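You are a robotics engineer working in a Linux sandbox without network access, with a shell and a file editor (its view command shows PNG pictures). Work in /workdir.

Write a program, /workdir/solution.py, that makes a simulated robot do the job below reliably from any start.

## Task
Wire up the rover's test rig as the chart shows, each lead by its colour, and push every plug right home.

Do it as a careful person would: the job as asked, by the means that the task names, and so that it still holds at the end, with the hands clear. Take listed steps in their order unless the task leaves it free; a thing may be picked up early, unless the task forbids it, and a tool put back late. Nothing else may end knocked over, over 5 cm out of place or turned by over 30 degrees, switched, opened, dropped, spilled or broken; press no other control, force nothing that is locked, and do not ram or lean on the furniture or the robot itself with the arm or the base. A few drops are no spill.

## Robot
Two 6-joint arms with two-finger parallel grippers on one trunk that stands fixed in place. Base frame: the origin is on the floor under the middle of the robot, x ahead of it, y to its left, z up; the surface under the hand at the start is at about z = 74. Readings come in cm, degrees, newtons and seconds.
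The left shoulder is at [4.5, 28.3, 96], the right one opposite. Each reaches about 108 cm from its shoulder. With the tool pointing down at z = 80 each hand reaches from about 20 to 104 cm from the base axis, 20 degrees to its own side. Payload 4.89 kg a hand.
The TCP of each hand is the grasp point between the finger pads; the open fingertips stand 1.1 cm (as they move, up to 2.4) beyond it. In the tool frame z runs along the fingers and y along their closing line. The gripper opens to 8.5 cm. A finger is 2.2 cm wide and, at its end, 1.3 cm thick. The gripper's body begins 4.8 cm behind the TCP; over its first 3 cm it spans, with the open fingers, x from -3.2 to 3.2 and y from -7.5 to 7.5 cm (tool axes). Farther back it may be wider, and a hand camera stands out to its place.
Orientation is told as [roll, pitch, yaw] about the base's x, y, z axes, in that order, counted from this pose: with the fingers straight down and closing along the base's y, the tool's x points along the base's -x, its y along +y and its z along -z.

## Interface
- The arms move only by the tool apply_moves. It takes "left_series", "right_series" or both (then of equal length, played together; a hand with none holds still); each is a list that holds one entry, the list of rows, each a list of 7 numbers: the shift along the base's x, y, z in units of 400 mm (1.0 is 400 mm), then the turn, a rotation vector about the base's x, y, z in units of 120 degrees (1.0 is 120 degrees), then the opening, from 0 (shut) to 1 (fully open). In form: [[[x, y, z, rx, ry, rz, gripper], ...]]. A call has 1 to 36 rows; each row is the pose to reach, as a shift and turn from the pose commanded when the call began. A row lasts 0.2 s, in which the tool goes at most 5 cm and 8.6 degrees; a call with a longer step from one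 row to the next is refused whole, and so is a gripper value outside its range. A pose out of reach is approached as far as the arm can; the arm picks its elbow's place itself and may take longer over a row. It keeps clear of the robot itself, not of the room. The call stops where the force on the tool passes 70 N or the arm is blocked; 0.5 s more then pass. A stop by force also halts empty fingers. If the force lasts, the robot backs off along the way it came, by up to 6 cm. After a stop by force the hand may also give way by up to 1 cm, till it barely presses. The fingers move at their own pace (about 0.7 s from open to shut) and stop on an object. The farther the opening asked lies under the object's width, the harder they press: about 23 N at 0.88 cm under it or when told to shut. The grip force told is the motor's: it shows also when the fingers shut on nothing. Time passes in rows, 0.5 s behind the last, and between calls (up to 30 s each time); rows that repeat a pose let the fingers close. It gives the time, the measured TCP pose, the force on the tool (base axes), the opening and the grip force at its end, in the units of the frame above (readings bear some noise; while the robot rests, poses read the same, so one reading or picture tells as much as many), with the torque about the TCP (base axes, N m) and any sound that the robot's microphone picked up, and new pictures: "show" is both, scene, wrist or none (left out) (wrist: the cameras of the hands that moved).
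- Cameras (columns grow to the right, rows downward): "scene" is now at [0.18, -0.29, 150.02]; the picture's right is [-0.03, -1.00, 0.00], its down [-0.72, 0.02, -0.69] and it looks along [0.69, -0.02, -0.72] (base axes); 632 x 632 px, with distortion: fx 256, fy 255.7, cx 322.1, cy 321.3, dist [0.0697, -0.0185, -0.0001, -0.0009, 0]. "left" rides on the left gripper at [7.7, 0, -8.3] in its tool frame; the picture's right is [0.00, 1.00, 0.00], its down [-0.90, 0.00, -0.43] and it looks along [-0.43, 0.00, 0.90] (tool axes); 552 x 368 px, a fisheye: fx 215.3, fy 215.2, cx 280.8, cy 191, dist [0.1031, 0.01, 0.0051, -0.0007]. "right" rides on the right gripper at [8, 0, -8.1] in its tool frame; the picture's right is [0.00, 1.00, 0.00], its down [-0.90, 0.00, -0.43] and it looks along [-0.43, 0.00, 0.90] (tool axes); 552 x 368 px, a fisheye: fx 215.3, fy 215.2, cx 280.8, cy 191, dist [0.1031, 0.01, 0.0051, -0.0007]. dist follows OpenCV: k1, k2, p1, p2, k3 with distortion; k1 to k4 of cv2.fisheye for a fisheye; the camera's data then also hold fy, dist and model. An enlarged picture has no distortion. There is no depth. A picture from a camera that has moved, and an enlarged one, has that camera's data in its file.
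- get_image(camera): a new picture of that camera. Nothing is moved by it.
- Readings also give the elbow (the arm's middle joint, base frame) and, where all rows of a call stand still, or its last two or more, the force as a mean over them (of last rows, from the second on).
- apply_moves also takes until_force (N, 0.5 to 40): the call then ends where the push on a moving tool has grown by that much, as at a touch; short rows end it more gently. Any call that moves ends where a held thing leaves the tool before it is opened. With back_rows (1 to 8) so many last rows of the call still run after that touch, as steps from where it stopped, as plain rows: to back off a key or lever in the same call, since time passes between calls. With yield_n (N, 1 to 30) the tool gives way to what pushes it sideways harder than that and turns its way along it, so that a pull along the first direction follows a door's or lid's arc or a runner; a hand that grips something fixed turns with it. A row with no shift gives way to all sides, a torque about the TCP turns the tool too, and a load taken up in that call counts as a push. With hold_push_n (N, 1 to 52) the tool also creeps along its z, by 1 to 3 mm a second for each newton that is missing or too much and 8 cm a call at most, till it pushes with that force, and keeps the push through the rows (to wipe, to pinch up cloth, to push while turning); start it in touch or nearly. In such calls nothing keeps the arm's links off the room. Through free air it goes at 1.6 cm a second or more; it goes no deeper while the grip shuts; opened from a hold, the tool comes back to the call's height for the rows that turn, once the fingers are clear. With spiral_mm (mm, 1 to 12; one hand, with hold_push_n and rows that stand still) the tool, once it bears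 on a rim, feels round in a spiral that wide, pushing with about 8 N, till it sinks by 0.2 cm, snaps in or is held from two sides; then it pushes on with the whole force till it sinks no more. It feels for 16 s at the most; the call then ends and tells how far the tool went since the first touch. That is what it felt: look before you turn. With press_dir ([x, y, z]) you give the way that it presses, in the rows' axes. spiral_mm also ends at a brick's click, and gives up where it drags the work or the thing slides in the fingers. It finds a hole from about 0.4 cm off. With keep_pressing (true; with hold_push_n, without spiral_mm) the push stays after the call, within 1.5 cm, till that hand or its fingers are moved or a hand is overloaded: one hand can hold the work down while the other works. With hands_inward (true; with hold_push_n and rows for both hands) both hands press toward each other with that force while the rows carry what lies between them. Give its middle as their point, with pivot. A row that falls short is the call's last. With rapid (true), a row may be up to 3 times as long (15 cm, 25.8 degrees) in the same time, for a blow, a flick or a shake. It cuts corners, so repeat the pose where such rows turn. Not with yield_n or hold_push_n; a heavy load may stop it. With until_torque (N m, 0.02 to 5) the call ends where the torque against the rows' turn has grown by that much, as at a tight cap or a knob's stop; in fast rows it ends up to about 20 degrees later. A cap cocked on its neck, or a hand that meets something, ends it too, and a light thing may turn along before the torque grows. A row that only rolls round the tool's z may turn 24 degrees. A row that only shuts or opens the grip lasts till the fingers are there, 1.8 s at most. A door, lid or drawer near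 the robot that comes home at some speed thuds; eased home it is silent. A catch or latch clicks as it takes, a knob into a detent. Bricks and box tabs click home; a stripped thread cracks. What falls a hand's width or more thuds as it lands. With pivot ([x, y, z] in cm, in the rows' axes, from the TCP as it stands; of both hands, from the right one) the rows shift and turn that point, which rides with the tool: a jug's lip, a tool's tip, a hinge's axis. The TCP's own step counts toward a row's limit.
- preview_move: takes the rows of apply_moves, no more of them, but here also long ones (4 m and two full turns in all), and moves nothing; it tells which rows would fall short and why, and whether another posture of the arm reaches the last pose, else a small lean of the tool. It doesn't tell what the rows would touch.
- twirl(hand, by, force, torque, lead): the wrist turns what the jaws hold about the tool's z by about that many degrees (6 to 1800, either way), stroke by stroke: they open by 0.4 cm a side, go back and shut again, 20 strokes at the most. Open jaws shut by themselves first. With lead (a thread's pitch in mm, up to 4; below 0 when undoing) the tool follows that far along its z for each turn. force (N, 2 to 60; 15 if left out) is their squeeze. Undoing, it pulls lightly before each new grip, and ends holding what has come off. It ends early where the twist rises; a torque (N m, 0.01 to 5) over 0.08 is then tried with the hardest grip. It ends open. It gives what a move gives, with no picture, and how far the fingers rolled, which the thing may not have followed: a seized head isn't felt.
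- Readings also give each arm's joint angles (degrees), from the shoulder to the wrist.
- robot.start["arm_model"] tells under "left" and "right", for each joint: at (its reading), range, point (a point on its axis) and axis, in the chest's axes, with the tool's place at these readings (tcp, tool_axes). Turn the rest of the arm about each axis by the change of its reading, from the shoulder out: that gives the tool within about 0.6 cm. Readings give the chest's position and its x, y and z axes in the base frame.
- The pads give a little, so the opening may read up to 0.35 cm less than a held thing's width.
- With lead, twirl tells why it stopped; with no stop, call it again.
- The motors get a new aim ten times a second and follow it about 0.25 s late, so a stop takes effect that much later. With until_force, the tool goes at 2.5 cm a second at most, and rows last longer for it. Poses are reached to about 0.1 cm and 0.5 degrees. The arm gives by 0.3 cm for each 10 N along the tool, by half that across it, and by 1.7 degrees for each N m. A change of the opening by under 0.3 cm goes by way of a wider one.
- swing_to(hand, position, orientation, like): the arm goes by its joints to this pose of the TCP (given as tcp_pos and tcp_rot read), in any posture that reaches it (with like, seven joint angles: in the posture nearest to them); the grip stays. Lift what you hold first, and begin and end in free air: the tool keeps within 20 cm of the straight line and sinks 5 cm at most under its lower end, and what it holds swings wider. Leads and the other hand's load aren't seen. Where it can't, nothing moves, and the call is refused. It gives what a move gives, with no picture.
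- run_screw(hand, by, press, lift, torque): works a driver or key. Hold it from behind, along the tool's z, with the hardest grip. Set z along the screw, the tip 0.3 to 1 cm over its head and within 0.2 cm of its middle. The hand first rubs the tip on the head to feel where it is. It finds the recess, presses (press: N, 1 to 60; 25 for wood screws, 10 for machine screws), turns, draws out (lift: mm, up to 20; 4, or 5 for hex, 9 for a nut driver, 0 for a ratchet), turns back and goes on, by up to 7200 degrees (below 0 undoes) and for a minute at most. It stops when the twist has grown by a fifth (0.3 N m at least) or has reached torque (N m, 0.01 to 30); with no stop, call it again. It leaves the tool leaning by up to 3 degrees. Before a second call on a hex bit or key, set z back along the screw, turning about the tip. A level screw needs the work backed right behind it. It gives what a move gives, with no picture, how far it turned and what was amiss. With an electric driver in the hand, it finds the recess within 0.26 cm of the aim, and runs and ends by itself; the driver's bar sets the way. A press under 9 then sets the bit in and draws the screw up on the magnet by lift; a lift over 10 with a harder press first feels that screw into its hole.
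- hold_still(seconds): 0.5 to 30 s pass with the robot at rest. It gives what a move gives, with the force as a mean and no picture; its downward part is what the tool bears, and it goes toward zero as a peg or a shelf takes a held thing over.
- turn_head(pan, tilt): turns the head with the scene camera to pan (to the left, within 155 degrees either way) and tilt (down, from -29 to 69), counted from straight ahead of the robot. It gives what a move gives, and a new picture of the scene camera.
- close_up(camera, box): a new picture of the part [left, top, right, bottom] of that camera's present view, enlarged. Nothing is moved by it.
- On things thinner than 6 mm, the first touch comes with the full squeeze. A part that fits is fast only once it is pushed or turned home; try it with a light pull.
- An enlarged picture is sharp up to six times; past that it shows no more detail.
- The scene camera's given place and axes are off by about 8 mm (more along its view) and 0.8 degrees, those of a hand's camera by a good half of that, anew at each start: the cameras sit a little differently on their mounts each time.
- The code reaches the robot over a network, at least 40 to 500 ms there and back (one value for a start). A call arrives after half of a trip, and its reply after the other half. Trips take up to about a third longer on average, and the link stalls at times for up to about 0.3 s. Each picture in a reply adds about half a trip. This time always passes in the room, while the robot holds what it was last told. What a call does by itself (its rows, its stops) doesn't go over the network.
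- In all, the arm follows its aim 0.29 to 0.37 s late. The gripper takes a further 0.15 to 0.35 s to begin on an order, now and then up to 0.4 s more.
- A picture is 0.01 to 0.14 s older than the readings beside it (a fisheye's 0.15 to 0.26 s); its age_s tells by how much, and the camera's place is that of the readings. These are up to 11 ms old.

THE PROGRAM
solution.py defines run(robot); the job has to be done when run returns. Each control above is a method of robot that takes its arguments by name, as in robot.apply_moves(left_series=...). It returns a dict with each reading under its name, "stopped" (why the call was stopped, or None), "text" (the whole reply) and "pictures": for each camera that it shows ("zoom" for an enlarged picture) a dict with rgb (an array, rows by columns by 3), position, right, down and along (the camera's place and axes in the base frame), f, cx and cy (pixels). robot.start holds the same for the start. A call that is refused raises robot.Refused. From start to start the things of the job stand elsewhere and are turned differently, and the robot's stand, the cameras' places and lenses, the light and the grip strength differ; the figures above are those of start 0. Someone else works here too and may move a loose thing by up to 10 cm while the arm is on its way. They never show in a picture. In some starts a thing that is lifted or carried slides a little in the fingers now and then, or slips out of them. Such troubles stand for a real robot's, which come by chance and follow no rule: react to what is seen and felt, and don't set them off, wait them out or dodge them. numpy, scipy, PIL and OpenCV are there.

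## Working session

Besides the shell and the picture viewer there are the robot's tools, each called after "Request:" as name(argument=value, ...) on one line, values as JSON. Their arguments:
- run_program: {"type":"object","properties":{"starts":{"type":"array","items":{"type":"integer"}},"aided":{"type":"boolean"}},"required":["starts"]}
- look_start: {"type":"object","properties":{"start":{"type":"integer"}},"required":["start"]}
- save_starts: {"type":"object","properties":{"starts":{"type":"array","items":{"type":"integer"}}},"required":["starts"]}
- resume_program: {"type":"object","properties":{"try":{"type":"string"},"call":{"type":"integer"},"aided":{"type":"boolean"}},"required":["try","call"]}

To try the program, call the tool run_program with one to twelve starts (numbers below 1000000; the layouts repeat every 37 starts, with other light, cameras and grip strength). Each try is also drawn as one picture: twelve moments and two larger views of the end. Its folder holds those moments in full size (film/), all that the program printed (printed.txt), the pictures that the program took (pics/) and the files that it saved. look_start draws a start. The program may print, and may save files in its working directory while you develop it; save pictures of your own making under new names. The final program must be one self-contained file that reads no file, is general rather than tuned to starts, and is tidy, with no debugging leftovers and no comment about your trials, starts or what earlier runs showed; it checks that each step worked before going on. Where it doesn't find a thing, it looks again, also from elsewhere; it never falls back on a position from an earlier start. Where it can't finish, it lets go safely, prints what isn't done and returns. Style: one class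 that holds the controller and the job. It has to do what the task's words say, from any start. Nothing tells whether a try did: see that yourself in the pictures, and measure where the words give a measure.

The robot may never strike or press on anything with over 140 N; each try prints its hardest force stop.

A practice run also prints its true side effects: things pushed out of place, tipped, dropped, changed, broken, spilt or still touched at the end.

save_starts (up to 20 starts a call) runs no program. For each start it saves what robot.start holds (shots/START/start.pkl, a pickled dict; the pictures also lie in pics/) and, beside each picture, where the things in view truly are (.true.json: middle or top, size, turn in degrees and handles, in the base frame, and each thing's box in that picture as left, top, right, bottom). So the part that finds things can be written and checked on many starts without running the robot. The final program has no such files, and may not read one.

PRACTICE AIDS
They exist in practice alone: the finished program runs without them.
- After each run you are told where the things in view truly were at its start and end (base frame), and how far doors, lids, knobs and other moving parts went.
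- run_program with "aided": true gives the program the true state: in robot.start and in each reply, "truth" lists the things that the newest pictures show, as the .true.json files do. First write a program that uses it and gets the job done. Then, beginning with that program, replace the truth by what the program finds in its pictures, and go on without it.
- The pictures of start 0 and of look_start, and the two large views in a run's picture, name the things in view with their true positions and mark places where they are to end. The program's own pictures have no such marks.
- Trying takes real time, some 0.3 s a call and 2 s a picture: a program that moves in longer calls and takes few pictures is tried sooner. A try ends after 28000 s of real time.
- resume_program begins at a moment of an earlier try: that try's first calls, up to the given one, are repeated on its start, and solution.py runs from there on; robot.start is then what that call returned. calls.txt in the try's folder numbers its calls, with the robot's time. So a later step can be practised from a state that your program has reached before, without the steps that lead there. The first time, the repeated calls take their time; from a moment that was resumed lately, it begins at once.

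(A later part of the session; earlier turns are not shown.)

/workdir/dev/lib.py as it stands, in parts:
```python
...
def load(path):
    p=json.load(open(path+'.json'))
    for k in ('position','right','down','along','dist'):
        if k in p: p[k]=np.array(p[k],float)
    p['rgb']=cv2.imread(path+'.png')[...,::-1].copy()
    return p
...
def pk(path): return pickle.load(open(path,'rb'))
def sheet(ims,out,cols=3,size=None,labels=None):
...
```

View /workdir/dev/o.png

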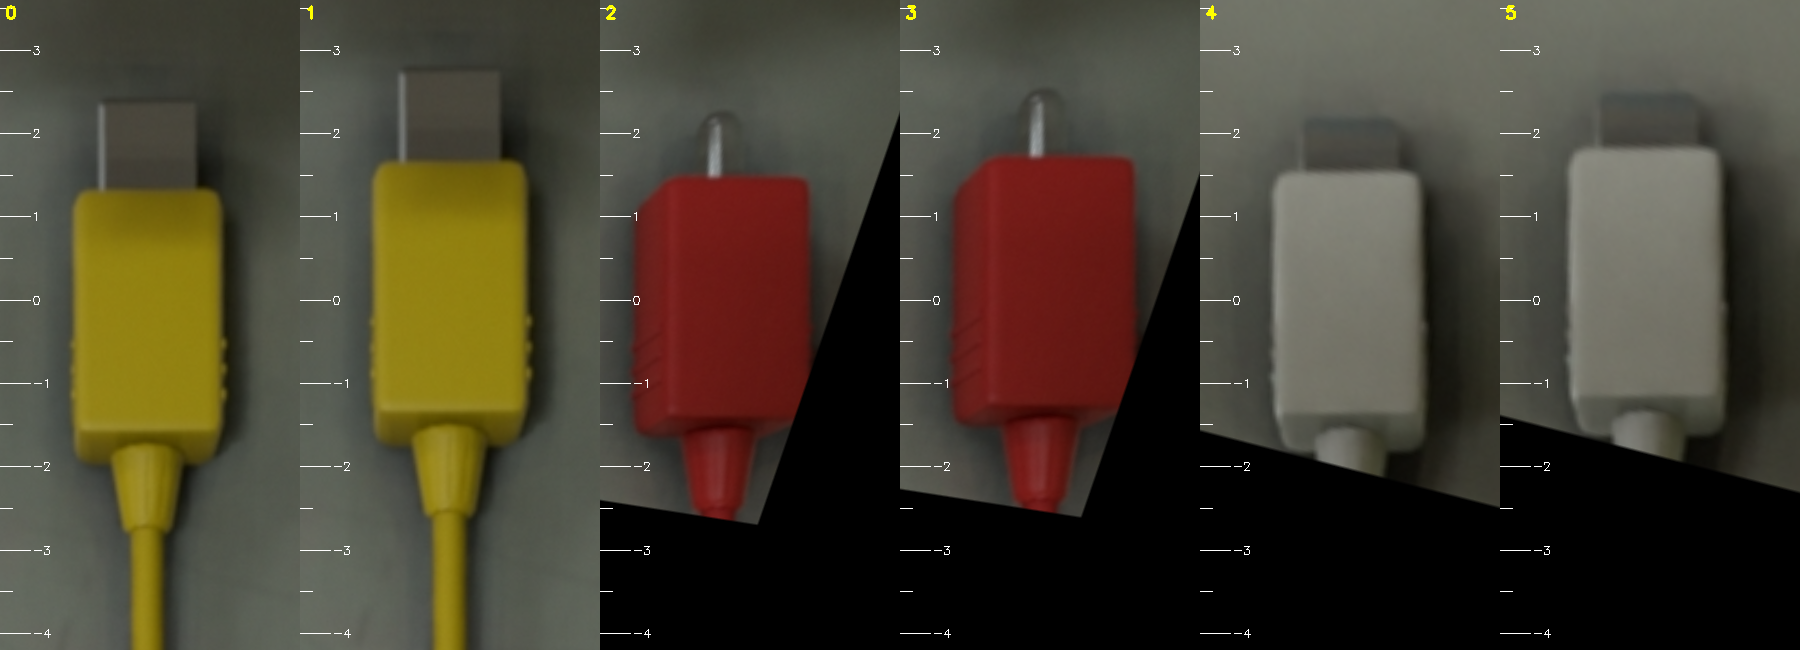

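View /workdir/dev/o2.png

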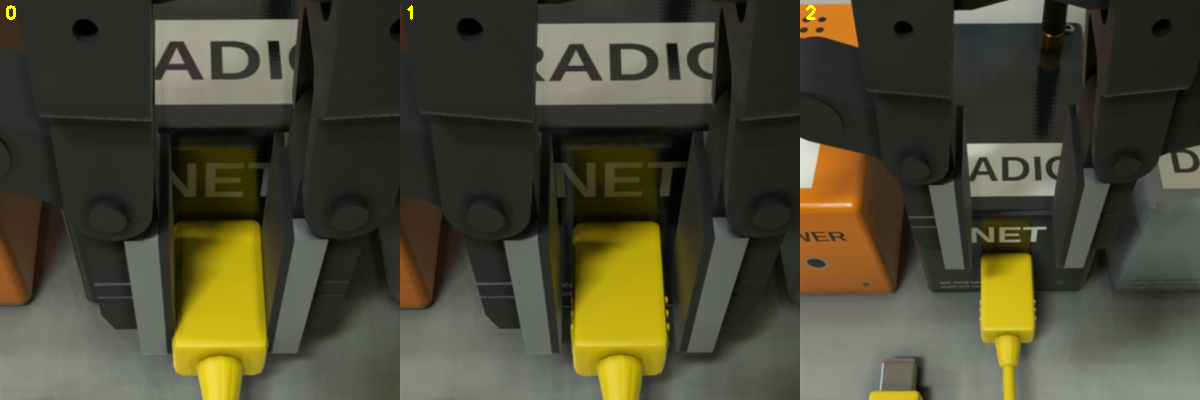

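```bash
cd /workdir/dev; cat > v1.py <<'E'
import cv2
import numpy as np
from scipy.optimize import least_squares
from scipy.spatial.transform import Rotation

TABLE_Z = 74.0
SOCKET_HEIGHT = 2.9
SOCKETS = {'GPS unit': (22.5, 'usb'), 'CAMERA unit': (14.5, 'usb'), 'GPS': (7.6, 'usb'), 'CAM': (3.8, 'usb'),
           'RADIO': (0.0, 'net'), 'DRIVE': (-3.8, 'net'), 'POWER': (-7.6, 'barrel'),
           'RADIO unit': (-14.5, 'net'), 'DRIVER unit': (-22.5, 'net'), '12 V unit': (-30.5, 'barrel')}
WIRING = {'white': ('GPS unit', 'GPS'), 'blue': ('CAMERA unit', 'CAM'), 'yellow': ('RADIO', 'RADIO unit'),
          'green': ('DRIVE', 'DRIVER unit'), 'red': ('POWER', '12 V unit')}
OPENING = {'usb': (1.3, 0.55), 'net': (1.3, 0.9), 'barrel': (0.68, 0.68)}
TIP = {'usb': 0.9, 'net': 1.3, 'barrel': 1.0}
SIDE = {'left': 1, 'right': -1}
UP = np.array([0.0, 0.0, 1.0])
DOWNWARD = np.diag([-1.0, 1.0, -1.0])


def turn(roll=0.0, pitch=0.0, yaw=0.0):
    return Rotation.from_euler('xyz', [roll, pitch, yaw], degrees=True).as_matrix()


def project(view, points):
    """Pixels at which base-frame points appear in a view."""
    local = (np.asarray(points, float) - view['position']) @ view['axes'].T
    depth = np.maximum(local[..., 2], 1e-3)
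    x, y = local[..., 0] / depth, local[..., 1] / depth
    k = view.get('dist')
    if k is not None:
        r = np.hypot(x, y) + 1e-9
        if view.get('model') == 'fisheye':
            a = np.arctan(r)
            gain = a * (1 + k[0] * a**2 + k[1] * a**4 + k[2] * a**6 + k[3] * a**8) / r
        else:
            r = np.minimum(r, 2.0)
            gain = 1 + k[0] * r**2 + k[1] * r**4 + k[4] * r**6
        x, y = x * gain, y * gain
    return np.stack([x * view['f'] + view['cx'], y * view.get('fy', view['f']) + view['cy']], -1)


def sample(image, pixels):
    pixels = np.asarray(pixels, np.float32)
    return cv2.remap(image, pixels[..., 0], pixels[..., 1], cv2.INTER_LINEAR, borderMode=cv2.BORDER_REPLICATE)


def inside(view, pixels, margin=0):
    rows, cols = view['rgb'].shape[:2]
    return ((pixels[..., 0] >= margin) & (pixels[..., 0] <= cols - 1 - margin)
            & (pixels[..., 1] >= margin) & (pixels[..., 1] <= rows - 1 - margin))


def remount(view, error):
    """The view with its camera shifted (cm) and turned (degrees) in its own axes."""
    return dict(view, position=view['position'] + error[:3] @ view['axes'],
                axes=Rotation.from_rotvec(error[3:], degrees=True).as_matrix() @ view['axes'])


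def peak(score):
    """Row and column of a map's highest value, to a fraction of a cell."""
    i, j = np.unravel_index(np.argmax(score), score.shape)
    if not (0 < i < score.shape[0] - 1 and 0 < j < score.shape[1] - 1):
        return None
    vertex = lambda a, b, c: 0.5 * (a - c) / min(a - 2 * b + c, -1e-9)
    return np.array([i + vertex(*score[i - 1:i + 2, j]), j + vertex(*score[i, j - 1:j + 2])])


class Wiring:
    def __init__(self, robot):
        self.robot = robot
        self.state = dict(robot.start)
        self.grip = {hand: 1.0 for hand in SIDE}
        self.mount = {camera: np.zeros(6) for camera in ('left', 'right', 'scene')}
        self.lens, self.eye = {}, {}
        for camera, picture in robot.start['pictures'].items():
            self.lens[camera] = self.as_view(picture)
            if camera in SIDE:
                place, axes = self.pose(camera)
                self.eye[camera] = (axes.T @ (self.lens[camera]['position'] - place), self.lens[camera]['axes'] @ axes)
        self.rig = None
        self.sightings = []
        self.heard = ''

    # ---- moving
    def pose(self, hand):
        return np.array(self.state[hand + '_tcp_pos'], float), turn(*self.state[hand + '_tcp_rot']) @ DOWNWARD

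    def play(self, hand, rows, **options):
        for first in range(0, len(rows), 36):
            part = np.array(rows[first:first + 36], float)
            if first:
                before = np.array(rows[first - 1], float)
                part[:, :3] -= before[:3]
                part[:, 3:6] = (Rotation.from_rotvec(part[:, 3:6], degrees=True)
                                * Rotation.from_rotvec(before[3:6], degrees=True).inv()).as_rotvec(degrees=True)
            part[:, :6] /= [40, 40, 40, 120, 120, 120]
            reply = self.robot.apply_moves(**{hand + '_series': [part.tolist()]}, **options)
            self.state.update(reply)
            self.heard += ''.join(line for line in reply['text'].split('\n') if line.startswith('heard'))
            if reply['stopped']:
                break
        return reply

    def move(self, hand, *path, axes=None, gap=None, step=3.0, rest=1, **options):
        """Go through the points of a path in straight lines, turning to the given axes on the way."""
        place, now = self.pose(hand)
        if gap is not None:
            self.grip[hand] = float(np.clip(gap / 8.5, 0, 1))
        spin = np.zeros(3) if axes is None else Rotation.from_matrix(axes @ now.T).as_rotvec(degrees=True)
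        points = np.array([place, *(path or [place])], float) - place
        legs = np.linalg.norm(np.diff(points, axis=0), axis=1)
        turning = int(np.argmax(legs))
        rows = []
        for leg, length in enumerate(legs):
            count = int(max(1, np.ceil(length / step), np.ceil(np.linalg.norm(spin) / 7) * (leg == turning)))
            for share in np.arange(1, count + 1) / count:
                rows.append([*(points[leg] + share * (points[leg + 1] - points[leg])),
                             *(spin * np.clip(leg - turning + share, 0, 1)), self.grip[hand]])
        return self.play(hand, rows + rows[-1:] * rest, **options)

    def shift(self, hand, by, **options):
        return self.move(hand, self.pose(hand)[0] + by, **options)

    def settle(self, hand, place, axes):
        for _ in range(3):
            now, now_axes = self.pose(hand)
            if np.linalg.norm(place - now) < 0.035 and Rotation.from_matrix(axes @ now_axes.T).magnitude() < 0.007:
                break
            self.move(hand, place, axes=axes)

    def travel(self, hand, place, axes, height=12.0, **options):
        now = self.pose(hand)[0]
        level = max(self.table() + height, min(now[2], place[2]))
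        path = [np.r_[p[:2], level] for p in (now, place) if p[2] < level - 0.1]
        if now[2] >= level - 0.1 and not path: path = []
        return self.move(hand, *path, place, axes=axes, **options)

    def park(self, hand):
        self.travel(hand, np.array([52.0, 46.0 * SIDE[hand], 100.0]), DOWNWARD, step=4.5, rest=0)

    # ---- looking
    @staticmethod
    def as_view(picture):
        u, _, v = np.linalg.svd(np.array([picture['right'], picture['down'], picture['along']], float))
        return dict(picture, axes=u @ v, position=np.array(picture['position'], float))

    def camera_at(self, camera):
        if camera == 'scene':
            return self.lens[camera]
        place, axes = self.pose(camera)
        offset, own = self.eye[camera]
        return dict(self.lens[camera], position=place + axes @ offset, axes=own @ axes.T)

    def look(self, camera, points, raw=False):
        """An enlarged picture that holds the given points."""
        lens = remount(self.camera_at(camera), self.mount[camera])
        pixels = project(lens, points)
        size = np.array(lens['rgb'].shape[1::-1])
        low = np.clip(pixels.min(0), 0, size - 30)
        high = np.clip(pixels.max(0), low + 30, size)
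        reply = self.robot.close_up(camera=camera, box=[int(v) for v in (*low, *high)])
        view = self.as_view(reply['pictures']['zoom'])
        return view if raw else remount(view, self.mount[camera])

    # ---- the rig
    def table(self):
        return TABLE_Z if self.rig is None else self.rig[2] - SOCKET_HEIGHT

    def on_rig(self, out, along, up=0.0, rig=None):
        """The base-frame point so far out from the face, to the left of the middle socket and above it."""
        rig = self.rig if rig is None else rig
        local = np.stack(np.broadcast_arrays(-np.asarray(out, float), along, up), -1)
        return rig[:3] + local @ turn(yaw=rig[3]).T

    def spot_rig(self):
        cell = 0.5
        xs, ys = np.arange(50, 125, cell), np.arange(-60, 60, cell)
        view = self.as_view(self.robot.get_image(camera='scene')['pictures']['scene'])
        best = (0.0, None)
        for yaw in range(-24, 25, 3):
            grid = np.stack(np.broadcast_arrays(xs[:, None], ys[None], TABLE_Z), -1) @ turn(yaw=yaw).T
            r, g, b = np.moveaxis(sample(view['rgb'], project(view, grid)).astype(np.float32) + 6, -1, 0)
            orange = np.clip(np.log(r / b) - 0.6, 0, 0.4) / 0.4 * (r > 1.25 * g) * (g > 1.15 * b)
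            azure = np.clip(np.log(b / r) - 0.1, 0, 0.25) / 0.25
            def mean(image, x0, x1, y0, y1):
                size = (int((y1 - y0) / cell), int((x1 - x0) / cell))
                blurred = cv2.blur(image.astype(np.float32), size)
                return np.roll(blurred, (-round((x0 + x1) / 2 / cell), -round((y0 + y1) / 2 / cell)), (0, 1))
            score = (mean(orange, 0, 2, -10, 10) + mean(orange, 0, 7, -10, 10) - mean(orange, -2, 0, -10, 10)
                     - mean(orange, 0, 4, -13, -10) - mean(orange, 0, 4, 10, 13) + mean(azure, 0, 5, 11.5, 17.5))
            i, j = np.unravel_index(np.argmax(score), score.shape)
            if score[i, j] > best[0]:
                best = (score[i, j], np.r_[grid[i, j, :2], TABLE_Z + SOCKET_HEIGHT, yaw])
        return best

    def socket_response(self, view, name, reach, cell, out=0.0):
        """How well a socket's outline fits at each place of the face around the expected one."""
        along, kind = SOCKETS[name]
        half = np.array(OPENING[kind]) / 2
        pad, span = int(0.85 / cell), int(reach / cell)
        steps = np.arange(-pad, pad + 1) * cell
        u, v = np.meshgrid(steps, steps)
        depth = np.hypot(u, v) - half[0] if kind == 'barrel' else np.maximum(abs(u) - half[0], abs(v) - half[1])
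        kernel = depth * np.exp(-0.5 * (depth / max(0.04, 1.2 * cell)) ** 2)
        kernel /= np.where(kernel > 0, kernel[kernel > 0].sum(), -kernel[kernel < 0].sum())
        steps = np.arange(-pad - span, pad + span + 1) * cell
        pixels = project(view, self.on_rig(out, along + steps[None], steps[:, None]))
        face = np.log(sample(view['rgb'], pixels).astype(np.float32) @ np.float32([0.3, 0.55, 0.15]) + 8)
        return cv2.matchTemplate(face, kernel.astype(np.float32), cv2.TM_CCORR)

    def find_socket(self, view, name, reach, around=(0.0, 0.0)):
        cell = 0.02
        score = self.socket_response(view, name, reach, cell)
        top = peak(score)
        if top is None or score.max() < 0.25:
            return None
        up, along = (top - len(score) // 2) * cell
        return self.on_rig(0.0, SOCKETS[name][0] + along, up)

    def sight_sockets(self, hand, raw, reach):
        view = remount(raw, self.mount[hand])
        names = [n for n, (along, _) in SOCKETS.items() if inside(view, project(view, self.on_rig(0, along)), 25)]
        if len(names) < 2:
            return 0
        cell = 0.06
        best = (-1.0, None)
        for out in np.arange(-3, 3.1, 0.4) if reach > 1.5 else np.arange(-1.2, 1.3, 0.4):
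            score = sum(np.clip(cv2.dilate(self.socket_response(view, n, reach, cell, out), np.ones((3, 3))), 0, 0.6)
                        for n in names)
            score = cv2.blur(score, (3, 3))
            if score.max() > best[0]:
                up, along = (np.array(np.unravel_index(np.argmax(score), score.shape)) - len(score) // 2) * cell
                best = (score.max(), self.on_rig(out, along, up) - self.rig[:3])
        view = dict(view, position=view['position'] - best[1])
        found = [(n, self.find_socket(view, n, 0.3)) for n in names]
        found = [(SOCKETS[n][0], project(view, place)) for n, place in found if place is not None]
        if len(found) >= (4 if reach > 1.5 else 2):
            self.sightings.append((hand, {k: v for k, v in raw.items() if k != 'rgb'},
                                   np.array([f[0] for f in found]), np.array([f[1] for f in found])))
            self.adjust()
            return len(found)
        return 0

    def adjust(self):
        """Fit the rig's pose and both cameras' mounting errors to all sightings of sockets."""
        def misfit(x):
            mount = {'left': x[4:10], 'right': x[10:16]}
            pixels = [(project(remount(view, mount[hand]), self.on_rig(0, along, rig=x[:4])) - seen).ravel()
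                      for hand, view, along, seen in self.sightings]
            return np.concatenate(pixels + [x[4:] * 0.5, [(x[2] - TABLE_Z - SOCKET_HEIGHT) * 0.3]])
        x = least_squares(misfit, np.r_[self.rig, self.mount['left'], self.mount['right']]).x
        fit = least_squares(misfit, x, loss='cauchy', f_scale=0.7)
        self.rig, self.mount['left'], self.mount['right'] = fit.x[:4], fit.x[4:10], fit.x[10:16]
        self.misfit = np.abs(fit.fun[:-13])

    def calibrate(self, hand):
        side = SIDE[hand]
        views = [(0, -30, 0, 22), (0, -20, 35, 19), (22, -20, 0, 19), (0, -38, 0, 17), (-22, -20, 0, 19), (0, -20, -35, 19), (0, -5, 0, 17)]
        seen = 0
        for roll, pitch, yaw, distance in views:
            axes = turn(roll, pitch, yaw + self.rig[3]) @ DOWNWARD
            offset, own = self.eye[hand]
            target = self.on_rig(0, 2.0 * side)
            place = target - distance * (axes @ own[2]) - axes @ offset
            self.travel(hand, place, axes, height=8, rest=2)
            lens = self.camera_at(hand)
            box = target + 0.55 * distance * np.array([lens['axes'][0], -lens['axes'][0], lens['axes'][1], -lens['axes'][1]])
            raw = self.look(hand, box, raw=True)
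            n = self.sight_sockets(hand, raw, 1.2 if seen else 3.0)
            seen += n > 0
            self.log('calib', hand, n, self.rig, self.mount[hand], self.misfit.mean(), self.misfit.max())
        return seen
E
cat > dbg1.py <<'E'


import pickle, time
np.set_printoptions(precision=2,suppress=True,linewidth=200)
class Dbg(Wiring):
    n=0
    def log(s,*a): print('%.0f'%s.state['time_s'],*a)
    def truth(s): return s.robot.get_image(camera='scene').get('truth') or []
    def keep(s,view,tag,**extra):
        s.n+=1
        d=dict(view); d.update(extra); d['rig']=s.rig; d['tcp']={h:s.pose(h) for h in SIDE}
        d['rgb']=cv2.imencode('.png',view['rgb'])[1]
        pickle.dump(d,open('%03d_%s.pkl'%(s.n,tag),'wb'))
    def look(s,camera,points,raw=False,tag='calib'):
        orig=s.robot
        class R:
            def close_up(_,**k):
                r=orig.close_up(**k); s.tr=r.get('truth'); return r
        s.robot=R()
        try: v=Wiring.look(s,camera,points,raw)
        finally: s.robot=orig
        s.keep(v,tag,truth=s.tr,camera=camera)
        return v
    def plugs(s,col,done):
        P=[t for t in s.tr if t['name']==col+' plug']
        return [t for t in P if all(np.linalg.norm(np.array(t['centre'])-s.on_rig(1.3,SOCKETS[d][0]))>1 for d in done)]
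    def F(s,h): return np.array(s.state.get(h+'_mean force',s.state[h+'_contact_force']))
    def job(s):
        for h in SIDE: s.park(h)
        sc,s.rig=s.spot_rig(); s.log('spot',sc,s.rig)
        for h in SIDE:
            s.calibrate(h); s.park(h)
        done=[]
        for col in ['white','blue','green','yellow','red']:
            kind=SOCKETS[WIRING[col][0]][1]
            order={'white':[1,0],'blue':[0,1],'green':[0,1],'yellow':[1,0],'red':[1,0]}[col]
            for k in order:
                name=WIRING[col][k]; sock=s.on_rig(0,SOCKETS[name][0])
                s.look('scene',[s.on_rig(0,32,3),s.on_rig(0,-40,3),s.on_rig(25,32,-3),s.on_rig(25,-40,-3)],tag='scene')
                P=sorted(s.plugs(col,done),key=lambda t:-t['centre'][1])
                if not P: s.log('none',col); continue
                t=P[0] if k==0 else P[-1]
                h='left' if sock[1]+t['centre'][1]>0 else 'right'
                c=np.array(t['centre'])
                s.travel(h,np.r_[c[0]+2,c[1],96],DOWNWARD,gap=8.5)
                s.look(h,[c+[14,0,0],c+[-12,0,0],c+[0,20,0],c+[0,-20,0]],tag='over')
                for hh in (8,4.5):
                    t=min(s.plugs(col,done),key=lambda u:np.linalg.norm(np.array(u['centre'])-c))
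                    c=np.array(t['centre']); R=turn(yaw=t['yaw']+90); a=R[:,0]
                    body=c+a*(0.5-TIP[kind]/2)
                    s.travel(h,body+UP*hh,R@DOWNWARD,gap=2.9,height=5)
                    s.look(h,body+np.array([[5,0,0],[-5,0,0],[0,5,0],[0,-5,0]])@R.T,tag='near_'+col)
                s.log(col,name,h,t)
                z=s.table()+2.5
                r=s.move(h,np.r_[body[:2],z],step=.3,until_force=5)
                s.move(h,gap=0,rest=0)
                p,A=s.pose(h); off=A.T@(np.r_[body[:2],s.table()+.65]-p); off[1]=0
                PR=A.T@R; pitch=np.degrees(np.arctan2(PR[2,0],-PR[0,0]))
                s.log(' grasp',r['stopped'],p,s.state[h+'_finger_gap'],off,pitch)
                A=turn(yaw=s.rig[3])@turn(pitch=-pitch)@DOWNWARD; fw=turn(yaw=s.rig[3])[:,0]
                at=lambda gapx: sock-fw*(1.5+TIP[kind]+gapx)-A@off
                s.travel(h,at(1.6),A,height=8,step=2)
                s.settle(h,at(1.6),A)
                p,_=s.pose(h)
                v=s.look(h,p+np.array([[4,0,1],[-2.6,0,-2.3],[0,2.4,-2],[0,-2.4,-2]]),tag='held_'+col)
                f=s.find_socket(v,name,.4); s.log(' socket seen',None if f is None else f-sock)
                s.move(h,at(.3),axes=A); s.settle(h,at(.3),A)
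                r=s.move(h,at(-.5),step=.1,until_force=6,rest=0)
                depth=lambda:(s.pose(h)[0]-at(0))
                s.log(' enter',depth(),bool(r['stopped']))
                s.heard=''
                if depth()[0]>.15:
                  for i in range(12):
                    s.shift(h,fw*.2,rest=2); s.log('   push',depth(),s.F(h),s.heard)
                    if s.heard or s.F(h)[0]<-20: break
                if s.heard: done.append(name)
                s.shift(h,-fw*.3)
                s.move(h,gap=2.4); s.shift(h,UP*7)
                s.park(h)
        s.look('scene',[s.on_rig(0,32,3),s.on_rig(0,-40,3),s.on_rig(25,32,-3),s.on_rig(25,-40,-3)],tag='scene')
        s.log('done',len(done))
def run(robot): Dbg(robot).job()
E
cat > t_spot.py <<'E'
from v1 import *
import pickle
np.set_printoptions(precision=2,suppress=True)
for s in range(20):
    class R:
        start=pickle.load(open(f'../shots/{s}/start.pkl','rb'))
        def get_image(self,camera): return self.start
    print(s,Wiring(R()).spot_rig())
E
time python3 t_spot.py; cat v1.py dbg1.py > ../solution.py
```

```text
0 (np.float32(2.5057778), array([86.5,  2. , 76.9,  0. ]))
1 (np.float32(2.4864407), array([81.5,  3. , 76.9,  0. ]))
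2 (np.float32(2.5952067), array([80. , -0.5, 76.9,  0. ]))
3 (np.float32(2.5414839), array([79. , -3.5, 76.9,  0. ]))
4 (np.float32(2.4833214), array([80. ,  7. , 76.9,  0. ]))
5 (np.float32(2.5174682), array([80.5, 11. , 76.9,  0. ]))
6 (np.float32(2.6257644), array([74.24, -6.89, 76.9 , -3.  ]))
7 (np.float32(2.4650712), array([90.5, 12.5, 76.9,  0. ]))
8 (np.float32(2.4637227), array([80. , 12. , 76.9,  0. ]))
9 (np.float32(2.638105), array([81. ,  6.5, 76.9,  0. ]))
10 (np.float32(2.610547), array([91.61, -9.81, 76.9 , -3.  ]))
11 (np.float32(2.5162373), array([86.5, 12. , 76.9,  0. ]))
12 (np.float32(2.5164337), array([82. , -3.5, 76.9,  0. ]))
13 (np.float32(2.3158298), array([85.85,  4.51, 76.9 , -3.  ]))
14 (np.float32(2.4246032), array([91.24, 11.74, 76.9 , -3.  ]))
15 (np.float32(2.5300963), array([80.5, -8.5, 76.9,  0. ]))
16 (np.float32(2.5213146), array([84.5, -3.5, 76.9,  0. ]))
17 (np.float32(2.390264), array([79.55,  8.35, 76.9 , -3.  ]))
18 (np.float32(2.399592), array([75.5, 13. , 76.9,  0. ]))
19 (np.float32(2.55974), array([78.5, -2. , 76.9,  0. ]))
real	0m4.432s
user	0m3.667s
sys	0m0.622s
```

Request:
run_program(starts=[0], aided=true)

```text
start 0: the program ran to its end; ended at 495 s after 307 calls; force stops 0; side effects: none; picture: runs/008_start0/film.png
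truly, at the start (base frame, cm): white lead middle [64.0, 4.8, 74.3]; white plug middle [75.2, 10.8, 74.6], turned -75.0 degrees; white plug middle [76.7, 5.4, 74.6], turned -75.0 degrees; blue lead middle [58.8, 17.7, 74.3]; blue plug middle [70.7, 22.2, 74.6], turned -82.0 degrees; blue plug middle [71.5, 16.7, 74.6], turned -82.0 degrees; yellow lead middle [62.9, -18.1, 74.3]; yellow plug middle [74.4, -12.3, 74.6], turned -76.0 degrees; yellow plug middle [75.8, -17.7, 74.6], turned -76.0 degrees; green lead middle [63.9, -4.9, 74.3]; green plug middle [75.9, -0.1, 74.6], turned -80.0 degrees; green plug middle [76.9, -5.6, 74.6], turned -80.0 degrees; red lead middle [64.9, -31.2, 74.3]; red plug middle [75.5, -24.0, 74.6], turned -68.0 degrees; red plug middle [77.5, -29.2, 74.6], turned -68.0 degrees
truly, at the end (base frame, cm): white lead middle [70.3, 13.9, 75.2]; white plug middle [77.9, 22.8, 74.6], turned -110.0 degrees; white plug middle [82.8, 9.2, 76.6], turned -91.0 degrees; blue lead middle [70.6, 12.5, 74.8]; blue plug middle [82.0, 15.4, 74.6], turned -111.0 degrees; blue plug middle [82.9, 5.3, 76.8], turned -90.0 degrees; yellow lead middle [71.1, -7.4, 75.3]; yellow plug middle [83.0, 1.6, 76.8], turned -90.0 degrees; yellow plug middle [83.1, -13.0, 76.8], turned -90.0 degrees; green lead middle [71.4, -10.2, 75.3]; green plug middle [83.1, -2.3, 76.8], turned -90.0 degrees; green plug middle [83.1, -20.9, 76.7], turned -91.0 degrees; red lead middle [71.8, -17.5, 75.5]; red plug middle [82.9, -6.1, 76.9], turned -90.0 degrees; red plug middle [83.0, -29.0, 76.8], turned -90.0 degrees
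 74.6], 'size': [1.8, 1.3, 5.3], 'yaw': -76.0, 'tilt': 90, 'foot_top_z': [74.0, 75.3]}
330  grasp stopped in row 10 (right hand): the force on the tool changed by as much as was asked; the commanded pose now lies on the row's line, as far along as the tool got [ 75.74 -17.65  76.79] 1.83 [0.12 0.   2.18] 0.50034829227636
336  socket seen [-0.   -0.02  0.11]
344  enter [0.15 0.02 0.05] True
346    push [ 0.26  0.04 -0.05] [-4.65 -0.22  0.02] 
347    push [ 0.49  0.02 -0.2 ] [-3.32 -0.47 -3.04] 
349    push [ 0.57 -0.02 -0.21] [-4.23  0.01 -2.83] 
350    push [ 0.79  0.02 -0.19] [-3.88 -1.5  -2.92] 
352    push [ 0.87  0.01 -0.2 ] [-5.69 -0.43 -2.17] 
353    push [ 1.02  0.01 -0.19] [-10.27  -0.39  -2.2 ] 
354    push [ 1.22 -0.   -0.21] [-9.84 -0.97 -2.97] 
356    push [ 1.42 -0.01 -0.19] [-9.36 -0.66 -3.55] heard: snap
374 yellow RADIO right {'name': 'yellow plug', 'centre': [76.4, -10.6, 74.6], 'size': [1.8, 1.3, 5.3], 'yaw': -89.0, 'tilt': 90, 'foot_top_z': [74.0, 75.3]}
378  grasp None [ 76.29 -10.58  76.5 ] 1.8 [0.04 0.   1.9 ] 0.0006981331185259556
386  socket seen [ 0.    0.   -0.01]
394  enter [ 0.33  0.03 -0.05] False
395    push [ 0.52  0.02 -0.06] [-3.19 -0.37 -0.9 ] 
397    push [ 0.7   0.01 -0.06] [-5.87 -1.78 -0.43] 
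398    push [ 0.75  0.02 -0.06] [-8.29 -3.37 -0.26] 
400    push [ 0.87  0.01 -0.07] [-11.78  -2.23  -0.33] 
401    push [ 1.16 -0.   -0.05] [-9.72 -1.29  0.2 ] heard: snap
418 red 12 V unit right {'name': 'red plug', 'centre': [77.5, -29.2, 74.6], 'size': [1.8, 1.3, 5.0], 'yaw': -68.0, 'tilt': 90, 'foot_top_z': [74.0, 75.3]}
422  grasp None [ 77.55 -29.22  76.6 ] 1.79 [0.03 0.   2.  ] -0.2006969103771265
429  socket seen [-0.   -0.02  0.16]
437  enter [ 0.44 -0.01 -0.11] False
438    push [ 0.55 -0.02 -0.11] [-6.1  -2.93 -1.16] 
440    push [ 0.68 -0.01 -0.11] [-9.54 -2.81 -0.28] 
441    push [ 0.89 -0.01 -0.12] [-9.15 -2.83 -0.92] 
443    push [ 1.16 -0.02 -0.1 ] [-9.36 -3.1  -0.99] heard: snap
459 red POWER right {'name': 'red plug', 'centre': [75.6, -23.8, 74.6], 'size': [1.8, 1.3, 5.0], 'yaw': -74.0, 'tilt': 90, 'foot_top_z': [74.0, 75.3]}
464  grasp None [ 75.51 -23.78  76.45] 1.81 [-0.09  0.    1.84] -0.19999512618066842
472  socket seen [-0.   -0.01  0.07]
480  enter [ 0.38 -0.01 -0.03] False
482    push [ 0.52 -0.02 -0.03] [-5.85 -0.18 -1.22] 
483    push [ 0.6  -0.02 -0.02] [-8.95 -0.8  -0.18] 
484    push [ 0.83 -0.01 -0.04] [-9.89 -0.85  0.02] 
486    push [ 1.05 -0.01 -0.03] [-9.3  -0.46 -0.28] heard: snap
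494 done 9
```

```bash
cd /workdir; grep -v push runs/008_start0/printed.txt | sed -e "s/'size.*'yaw/yaw/; s/(right hand).*tool got//; s/(left hand).*tool got//; s/'name': '[a-z]* plug', //" | cut -c1-170 | head -48;  grep -A12 -m4 enter runs/008_start0/printed.txt | grep -E "push|enter" | head -24; cd dev; cat >> lib.py <<'E'
import glob,os
def lv(f):
    d=pk(f); d['rgb']=cv2.imdecode(d['rgb'],1); return d
def files(run,pat): return sorted(glob.glob(f'/workdir/runs/{run}*/*{pat}*.pkl'))
E
python3 -c "
from lib import *
F=files('008','scene'); print(len(F))
sheet([lv(f)['rgb'][170:470] for f in F],'o.png',cols=3)"
```

```text
4 spot 2.5140984 [86.5  1.5 76.9  0. ]
9 calib left 5 [84.69  1.96 76.82 -0.54] [ 0.    0.02 -0.02  0.    0.28  0.42] 0.045993662075625254 0.13471092996257994
12 calib left 5 [84.51  1.51 76.91 -0.68] [-0.43 -0.07 -0.26  0.2   0.3   0.31] 0.1389178021873107 0.4722785390297304
15 calib left 5 [84.5   1.52 76.97 -0.55] [-0.41 -0.07 -0.3   0.32  0.35  0.41] 0.12380293901138278 0.5350070363901409
18 calib left 4 [84.56  1.55 76.94  0.33] [-0.61  0.07 -0.23 -0.09 -0.31  0.91] 0.1705791460516942 0.5697676203380411
21 calib left 5 [84.55  1.55 76.96  0.18] [-0.59  0.03 -0.24  0.06 -0.25  0.86] 0.1950373491000897 0.6589798858677227
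24 calib left 5 [84.54  1.59 76.96  0.17] [-0.52  0.05 -0.25  0.02 -0.18  0.9 ] 0.22165745608574505 0.9368978149534541
27 calib left 4 [84.54  1.58 76.95  0.14] [-0.53  0.01 -0.25  0.12 -0.18  0.88] 0.2400616155711538 0.7014360945156568
36 calib right 5 [84.54  1.58 76.95  0.17] [ 0.47  1.11 -0.49  0.27  0.01 -0.49] 0.21651331984926858 0.6900667133020875
40 calib right 5 [84.54  1.58 76.95  0.16] [ 0.34  0.99 -0.48  0.56 -0.29 -0.52] 0.21318320998576715 0.6906361362525786
43 calib right 5 [84.52  1.57 76.92 -0.15] [ 0.48  0.94 -0.51  0.59  0.08 -0.69] 0.297441355752919 1.749991043375104
46 calib right 4 [84.52  1.58 76.9  -0.15] [ 0.59  1.13 -0.49  0.05  0.32 -0.79] 0.3348579429735579 0.9988808999219145
49 calib right 4 [84.51  1.57 76.87 -0.19] [ 0.57  1.09 -0.49  0.09  0.3  -0.75] 0.347092978570029 1.1152702252591098
52 calib right 5 [84.49  1.55 76.85 -0.35] [ 0.62  1.01 -0.52  0.22  0.45 -0.84] 0.3719377311136243 1.2069632485121815
55 calib right 4 [84.49  1.56 76.85 -0.3 ] [ 0.56  1.03 -0.52  0.19  0.31 -0.82] 0.3739286461120221 1.1150922577335223
70 white GPS left {'centre': [76.7, 5.4, 74.6], yaw': -75.0, 'tilt': 90, 'foot_top_z': [74.0, 75.3]}
75  grasp None [76.75  5.49 76.41] 1.8 [0.02 0.   1.81] -0.0003490670909353812
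81  socket seen [-0.   -0.02 -0.05]
89  enter [0.25 0.   0.01] True
115 white GPS unit left {'centre': [77.7, 13.3, 74.6], yaw': -76.0, 'tilt': 90, 'foot_top_z': [74.0, 75.3]}
120  grasp None [77.85 13.27 76.42] 1.76 [0.09 0.   1.81] 0.20000000000000004
127  socket seen [-0.   -0.01 -0.11]
135  enter [ 0.2  -0.05 -0.1 ] True
156 blue CAMERA unit left {'centre': [70.7, 22.2, 74.6], yaw': -82.0, 'tilt': 90, 'foot_top_z': [74.0, 75.3]}
161  grasp None [70.86 22.18 76.45] 1.81 [0.12 0.   1.84] 0.39999999999999997
168  socket seen [-0.   -0.03 -0.06]
176  enter [ 0.15  0.   -0.06] True
194 blue CAM left {'centre': [77.5, 11.8, 74.6], yaw': -102.0, 'tilt': 90, 'foot_top_z': [74.0, 75.3]}
199  grasp stopped in row 11  [77.66 11.63 76.8 ] 1.79 [0.15 0.   2.19] 0.30104307031467503
205  socket seen [-0.   -0.01 -0.  ]
214  enter [ 0.25 -0.08 -0.11] True
238 green DRIVE right {'centre': [75.9, -0.1, 74.6], yaw': -80.0, 'tilt': 90, 'foot_top_z': [74.0, 75.3]}
244  grasp None [75.71 -0.09 76.48] 1.81 [-0.03  0.    1.87] 0.19947366473002615
248  socket seen [-0.   -0.03  0.04]
256  enter [ 0.37  0.02 -0.1 ] False
281 green DRIVER unit right {'centre': [76.9, -5.7, 74.6], yaw': -78.0, 'tilt': 90, 'foot_top_z': [74.0, 75.3]}
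285  grasp None [76.8  -5.73 76.44] 1.8 [0.05 0.   1.84] 0.00017453301380864863
292  socket seen [-0.   -0.    0.09]
300  enter [ 0.44 -0.   -0.09] False
325 yellow RADIO unit right {'centre': [75.8, -17.7, 74.6], yaw': -76.0, 'tilt': 90, 'foot_top_z': [74.0, 75.3]}
330  grasp stopped in row 10  [ 75.74 -17.65  76.79] 1.83 [0.12 0.   2.18] 0.50034829227636
336  socket seen [-0.   -0.02  0.11]
344  enter [0.15 0.02 0.05] True
374 yellow RADIO right {'centre': [76.4, -10.6, 74.6], yaw': -89.0, 'tilt': 90, 'foot_top_z': [74.0, 75.3]}
378  grasp None [ 76.29 -10.58  76.5 ] 1.8 [0.04 0.   1.9 ] 0.0006981331185259556
386  socket seen [ 0.    0.   -0.01]
394  enter [ 0.33  0.03 -0.05] False
418 red 12 V unit right {'centre': [77.5, -29.2, 74.6], yaw': -68.0, 'tilt': 90, 'foot_top_z': [74.0, 75.3]}
89  enter [0.25 0.   0.01] True
91    push [0.24 0.01 0.01] [-5.58 -1.98 -1.85] 
92    push [ 0.38 -0.01 -0.  ] [-9.26 -1.09 -1.8 ] 
94    push [ 0.48 -0.05  0.02] [-11.79   1.03  -1.84] 
95    push [ 0.71 -0.04 -0.  ] [-9.45 -0.51 -2.75] 
97    push [ 0.89 -0.06 -0.  ] [-11.96   1.04  -1.54] heard: snap
135  enter [ 0.2  -0.05 -0.1 ] True
136    push [ 0.22 -0.06 -0.08] [-5.15  0.57 -0.19] 
138    push [ 0.27 -0.02 -0.08] [-7.52 -1.16  1.74] 
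139    push [ 0.41 -0.04 -0.07] [-11.01   1.14   0.82] 
141    push [ 0.72 -0.03 -0.09] [-8.23  0.22  1.8 ] heard: snap
176  enter [ 0.15  0.   -0.06] True
214  enter [ 0.25 -0.08 -0.11] True
215    push [ 0.24 -0.08 -0.12] [-5.7   1.04 -0.93] 
216    push [ 0.38 -0.06 -0.12] [-8.38  1.77 -0.42] 
218    push [ 0.49 -0.06 -0.13] [-11.96   2.42   2.38] 
219    push [ 0.73 -0.05 -0.14] [-9.49  1.72  0.59] 
221    push [ 0.9  -0.07 -0.1 ] [-10.11   2.17   0.3 ] heard: snap
256  enter [ 0.37  0.02 -0.1 ] False
257    push [ 0.61 -0.   -0.08] [-3.7  -2.67 -0.65] 
259    push [ 0.71  0.02 -0.1 ] [-6.38 -2.99 -0.15] 
260    push [ 0.82  0.02 -0.08] [-9.91 -3.62  0.36] 
11
```

View /workdir/dev/o.png

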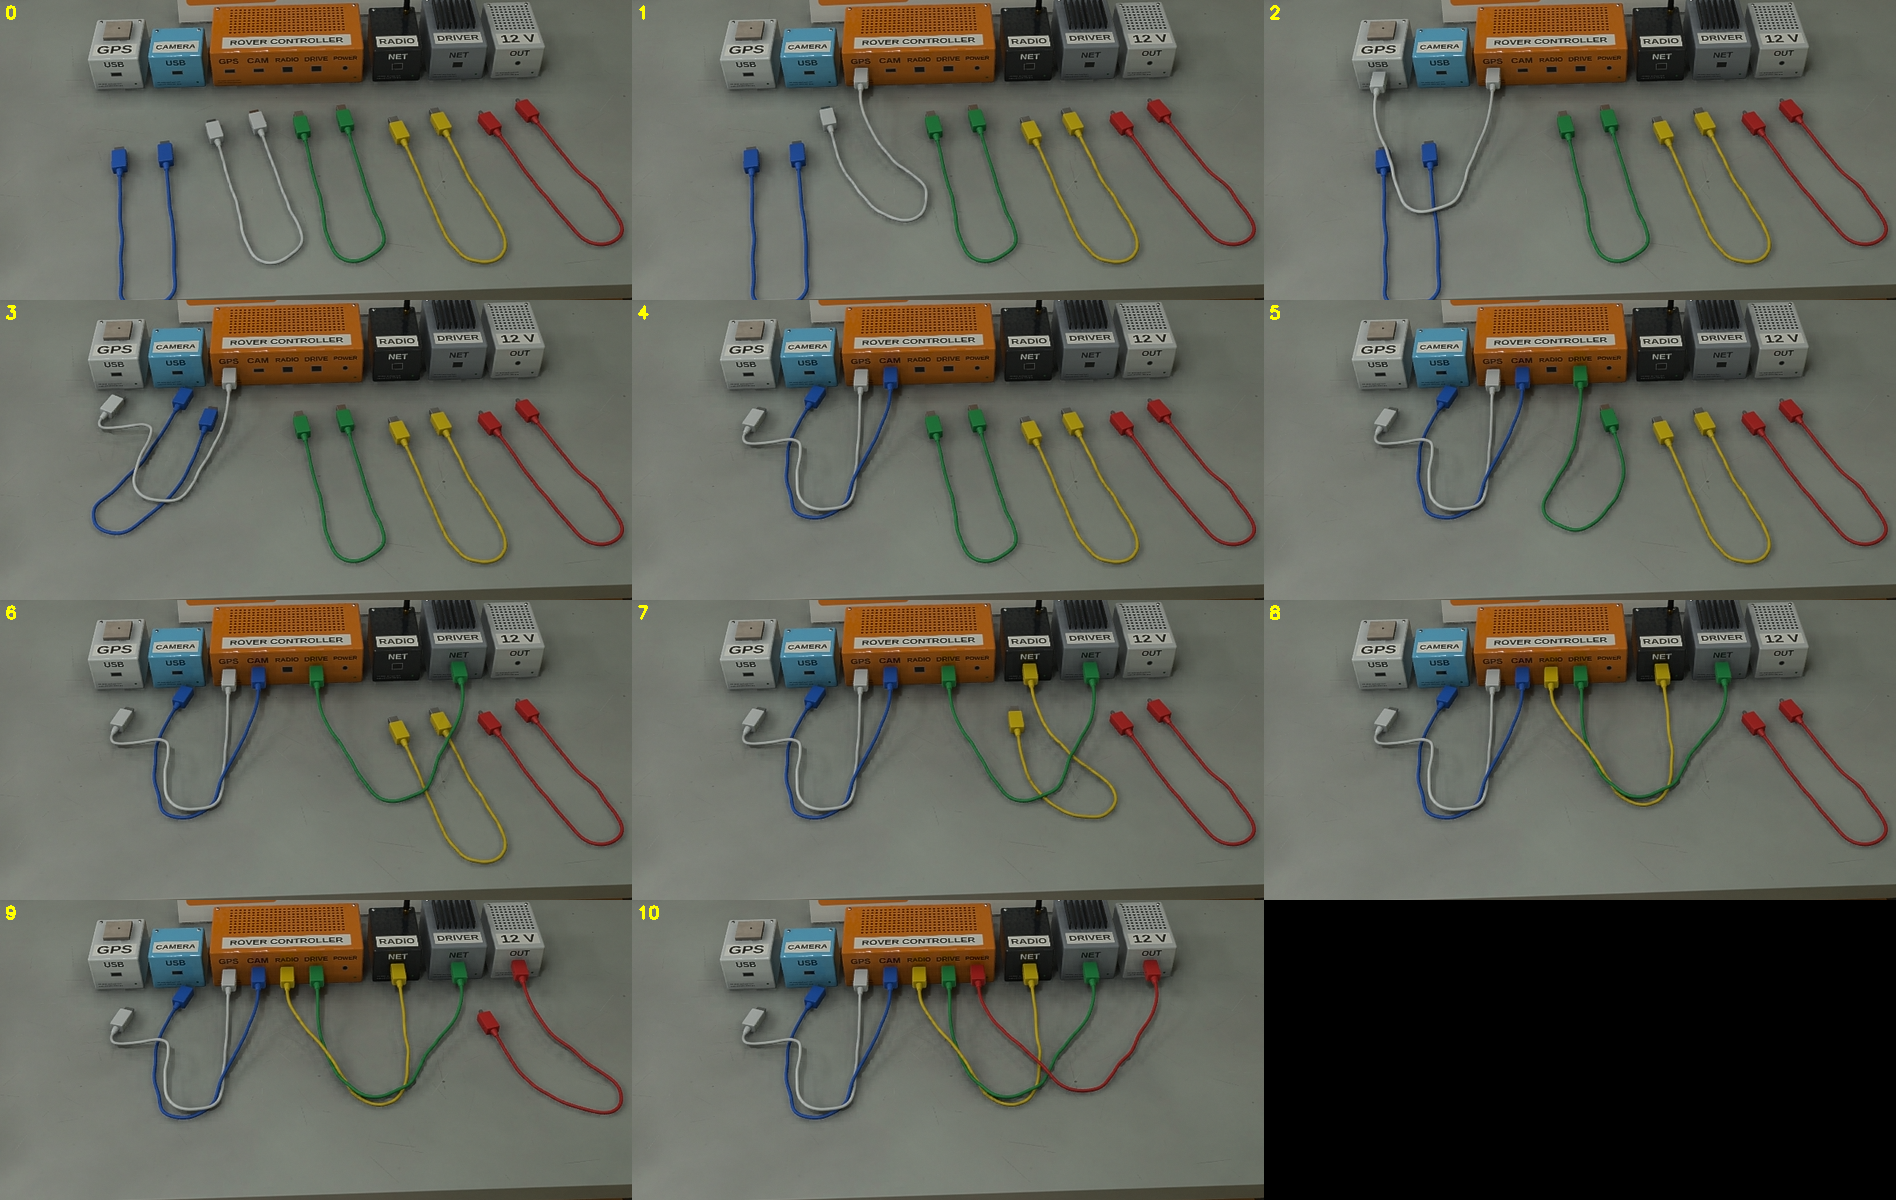

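```bash
cd /workdir/dev; python3 -c "
from lib import *
F=files('008','over'); N=files('008','near'); H=files('008','held')
r=lambda f:lv(f)['rgb'][::-1,::-1]
print([round(lv(f)['f']) for f in (F[0],N[0],N[1],H[0])])
sheet([r(f) for f in [F[0],N[0],N[1],H[0],H[1],F[2],N[4],N[5],H[2],H[3],N[12],N[13],H[6],H[8],H[9]]],'o.png',cols=5,size=(380,380))"
```

```text
[360, 997, 818, 883]
```

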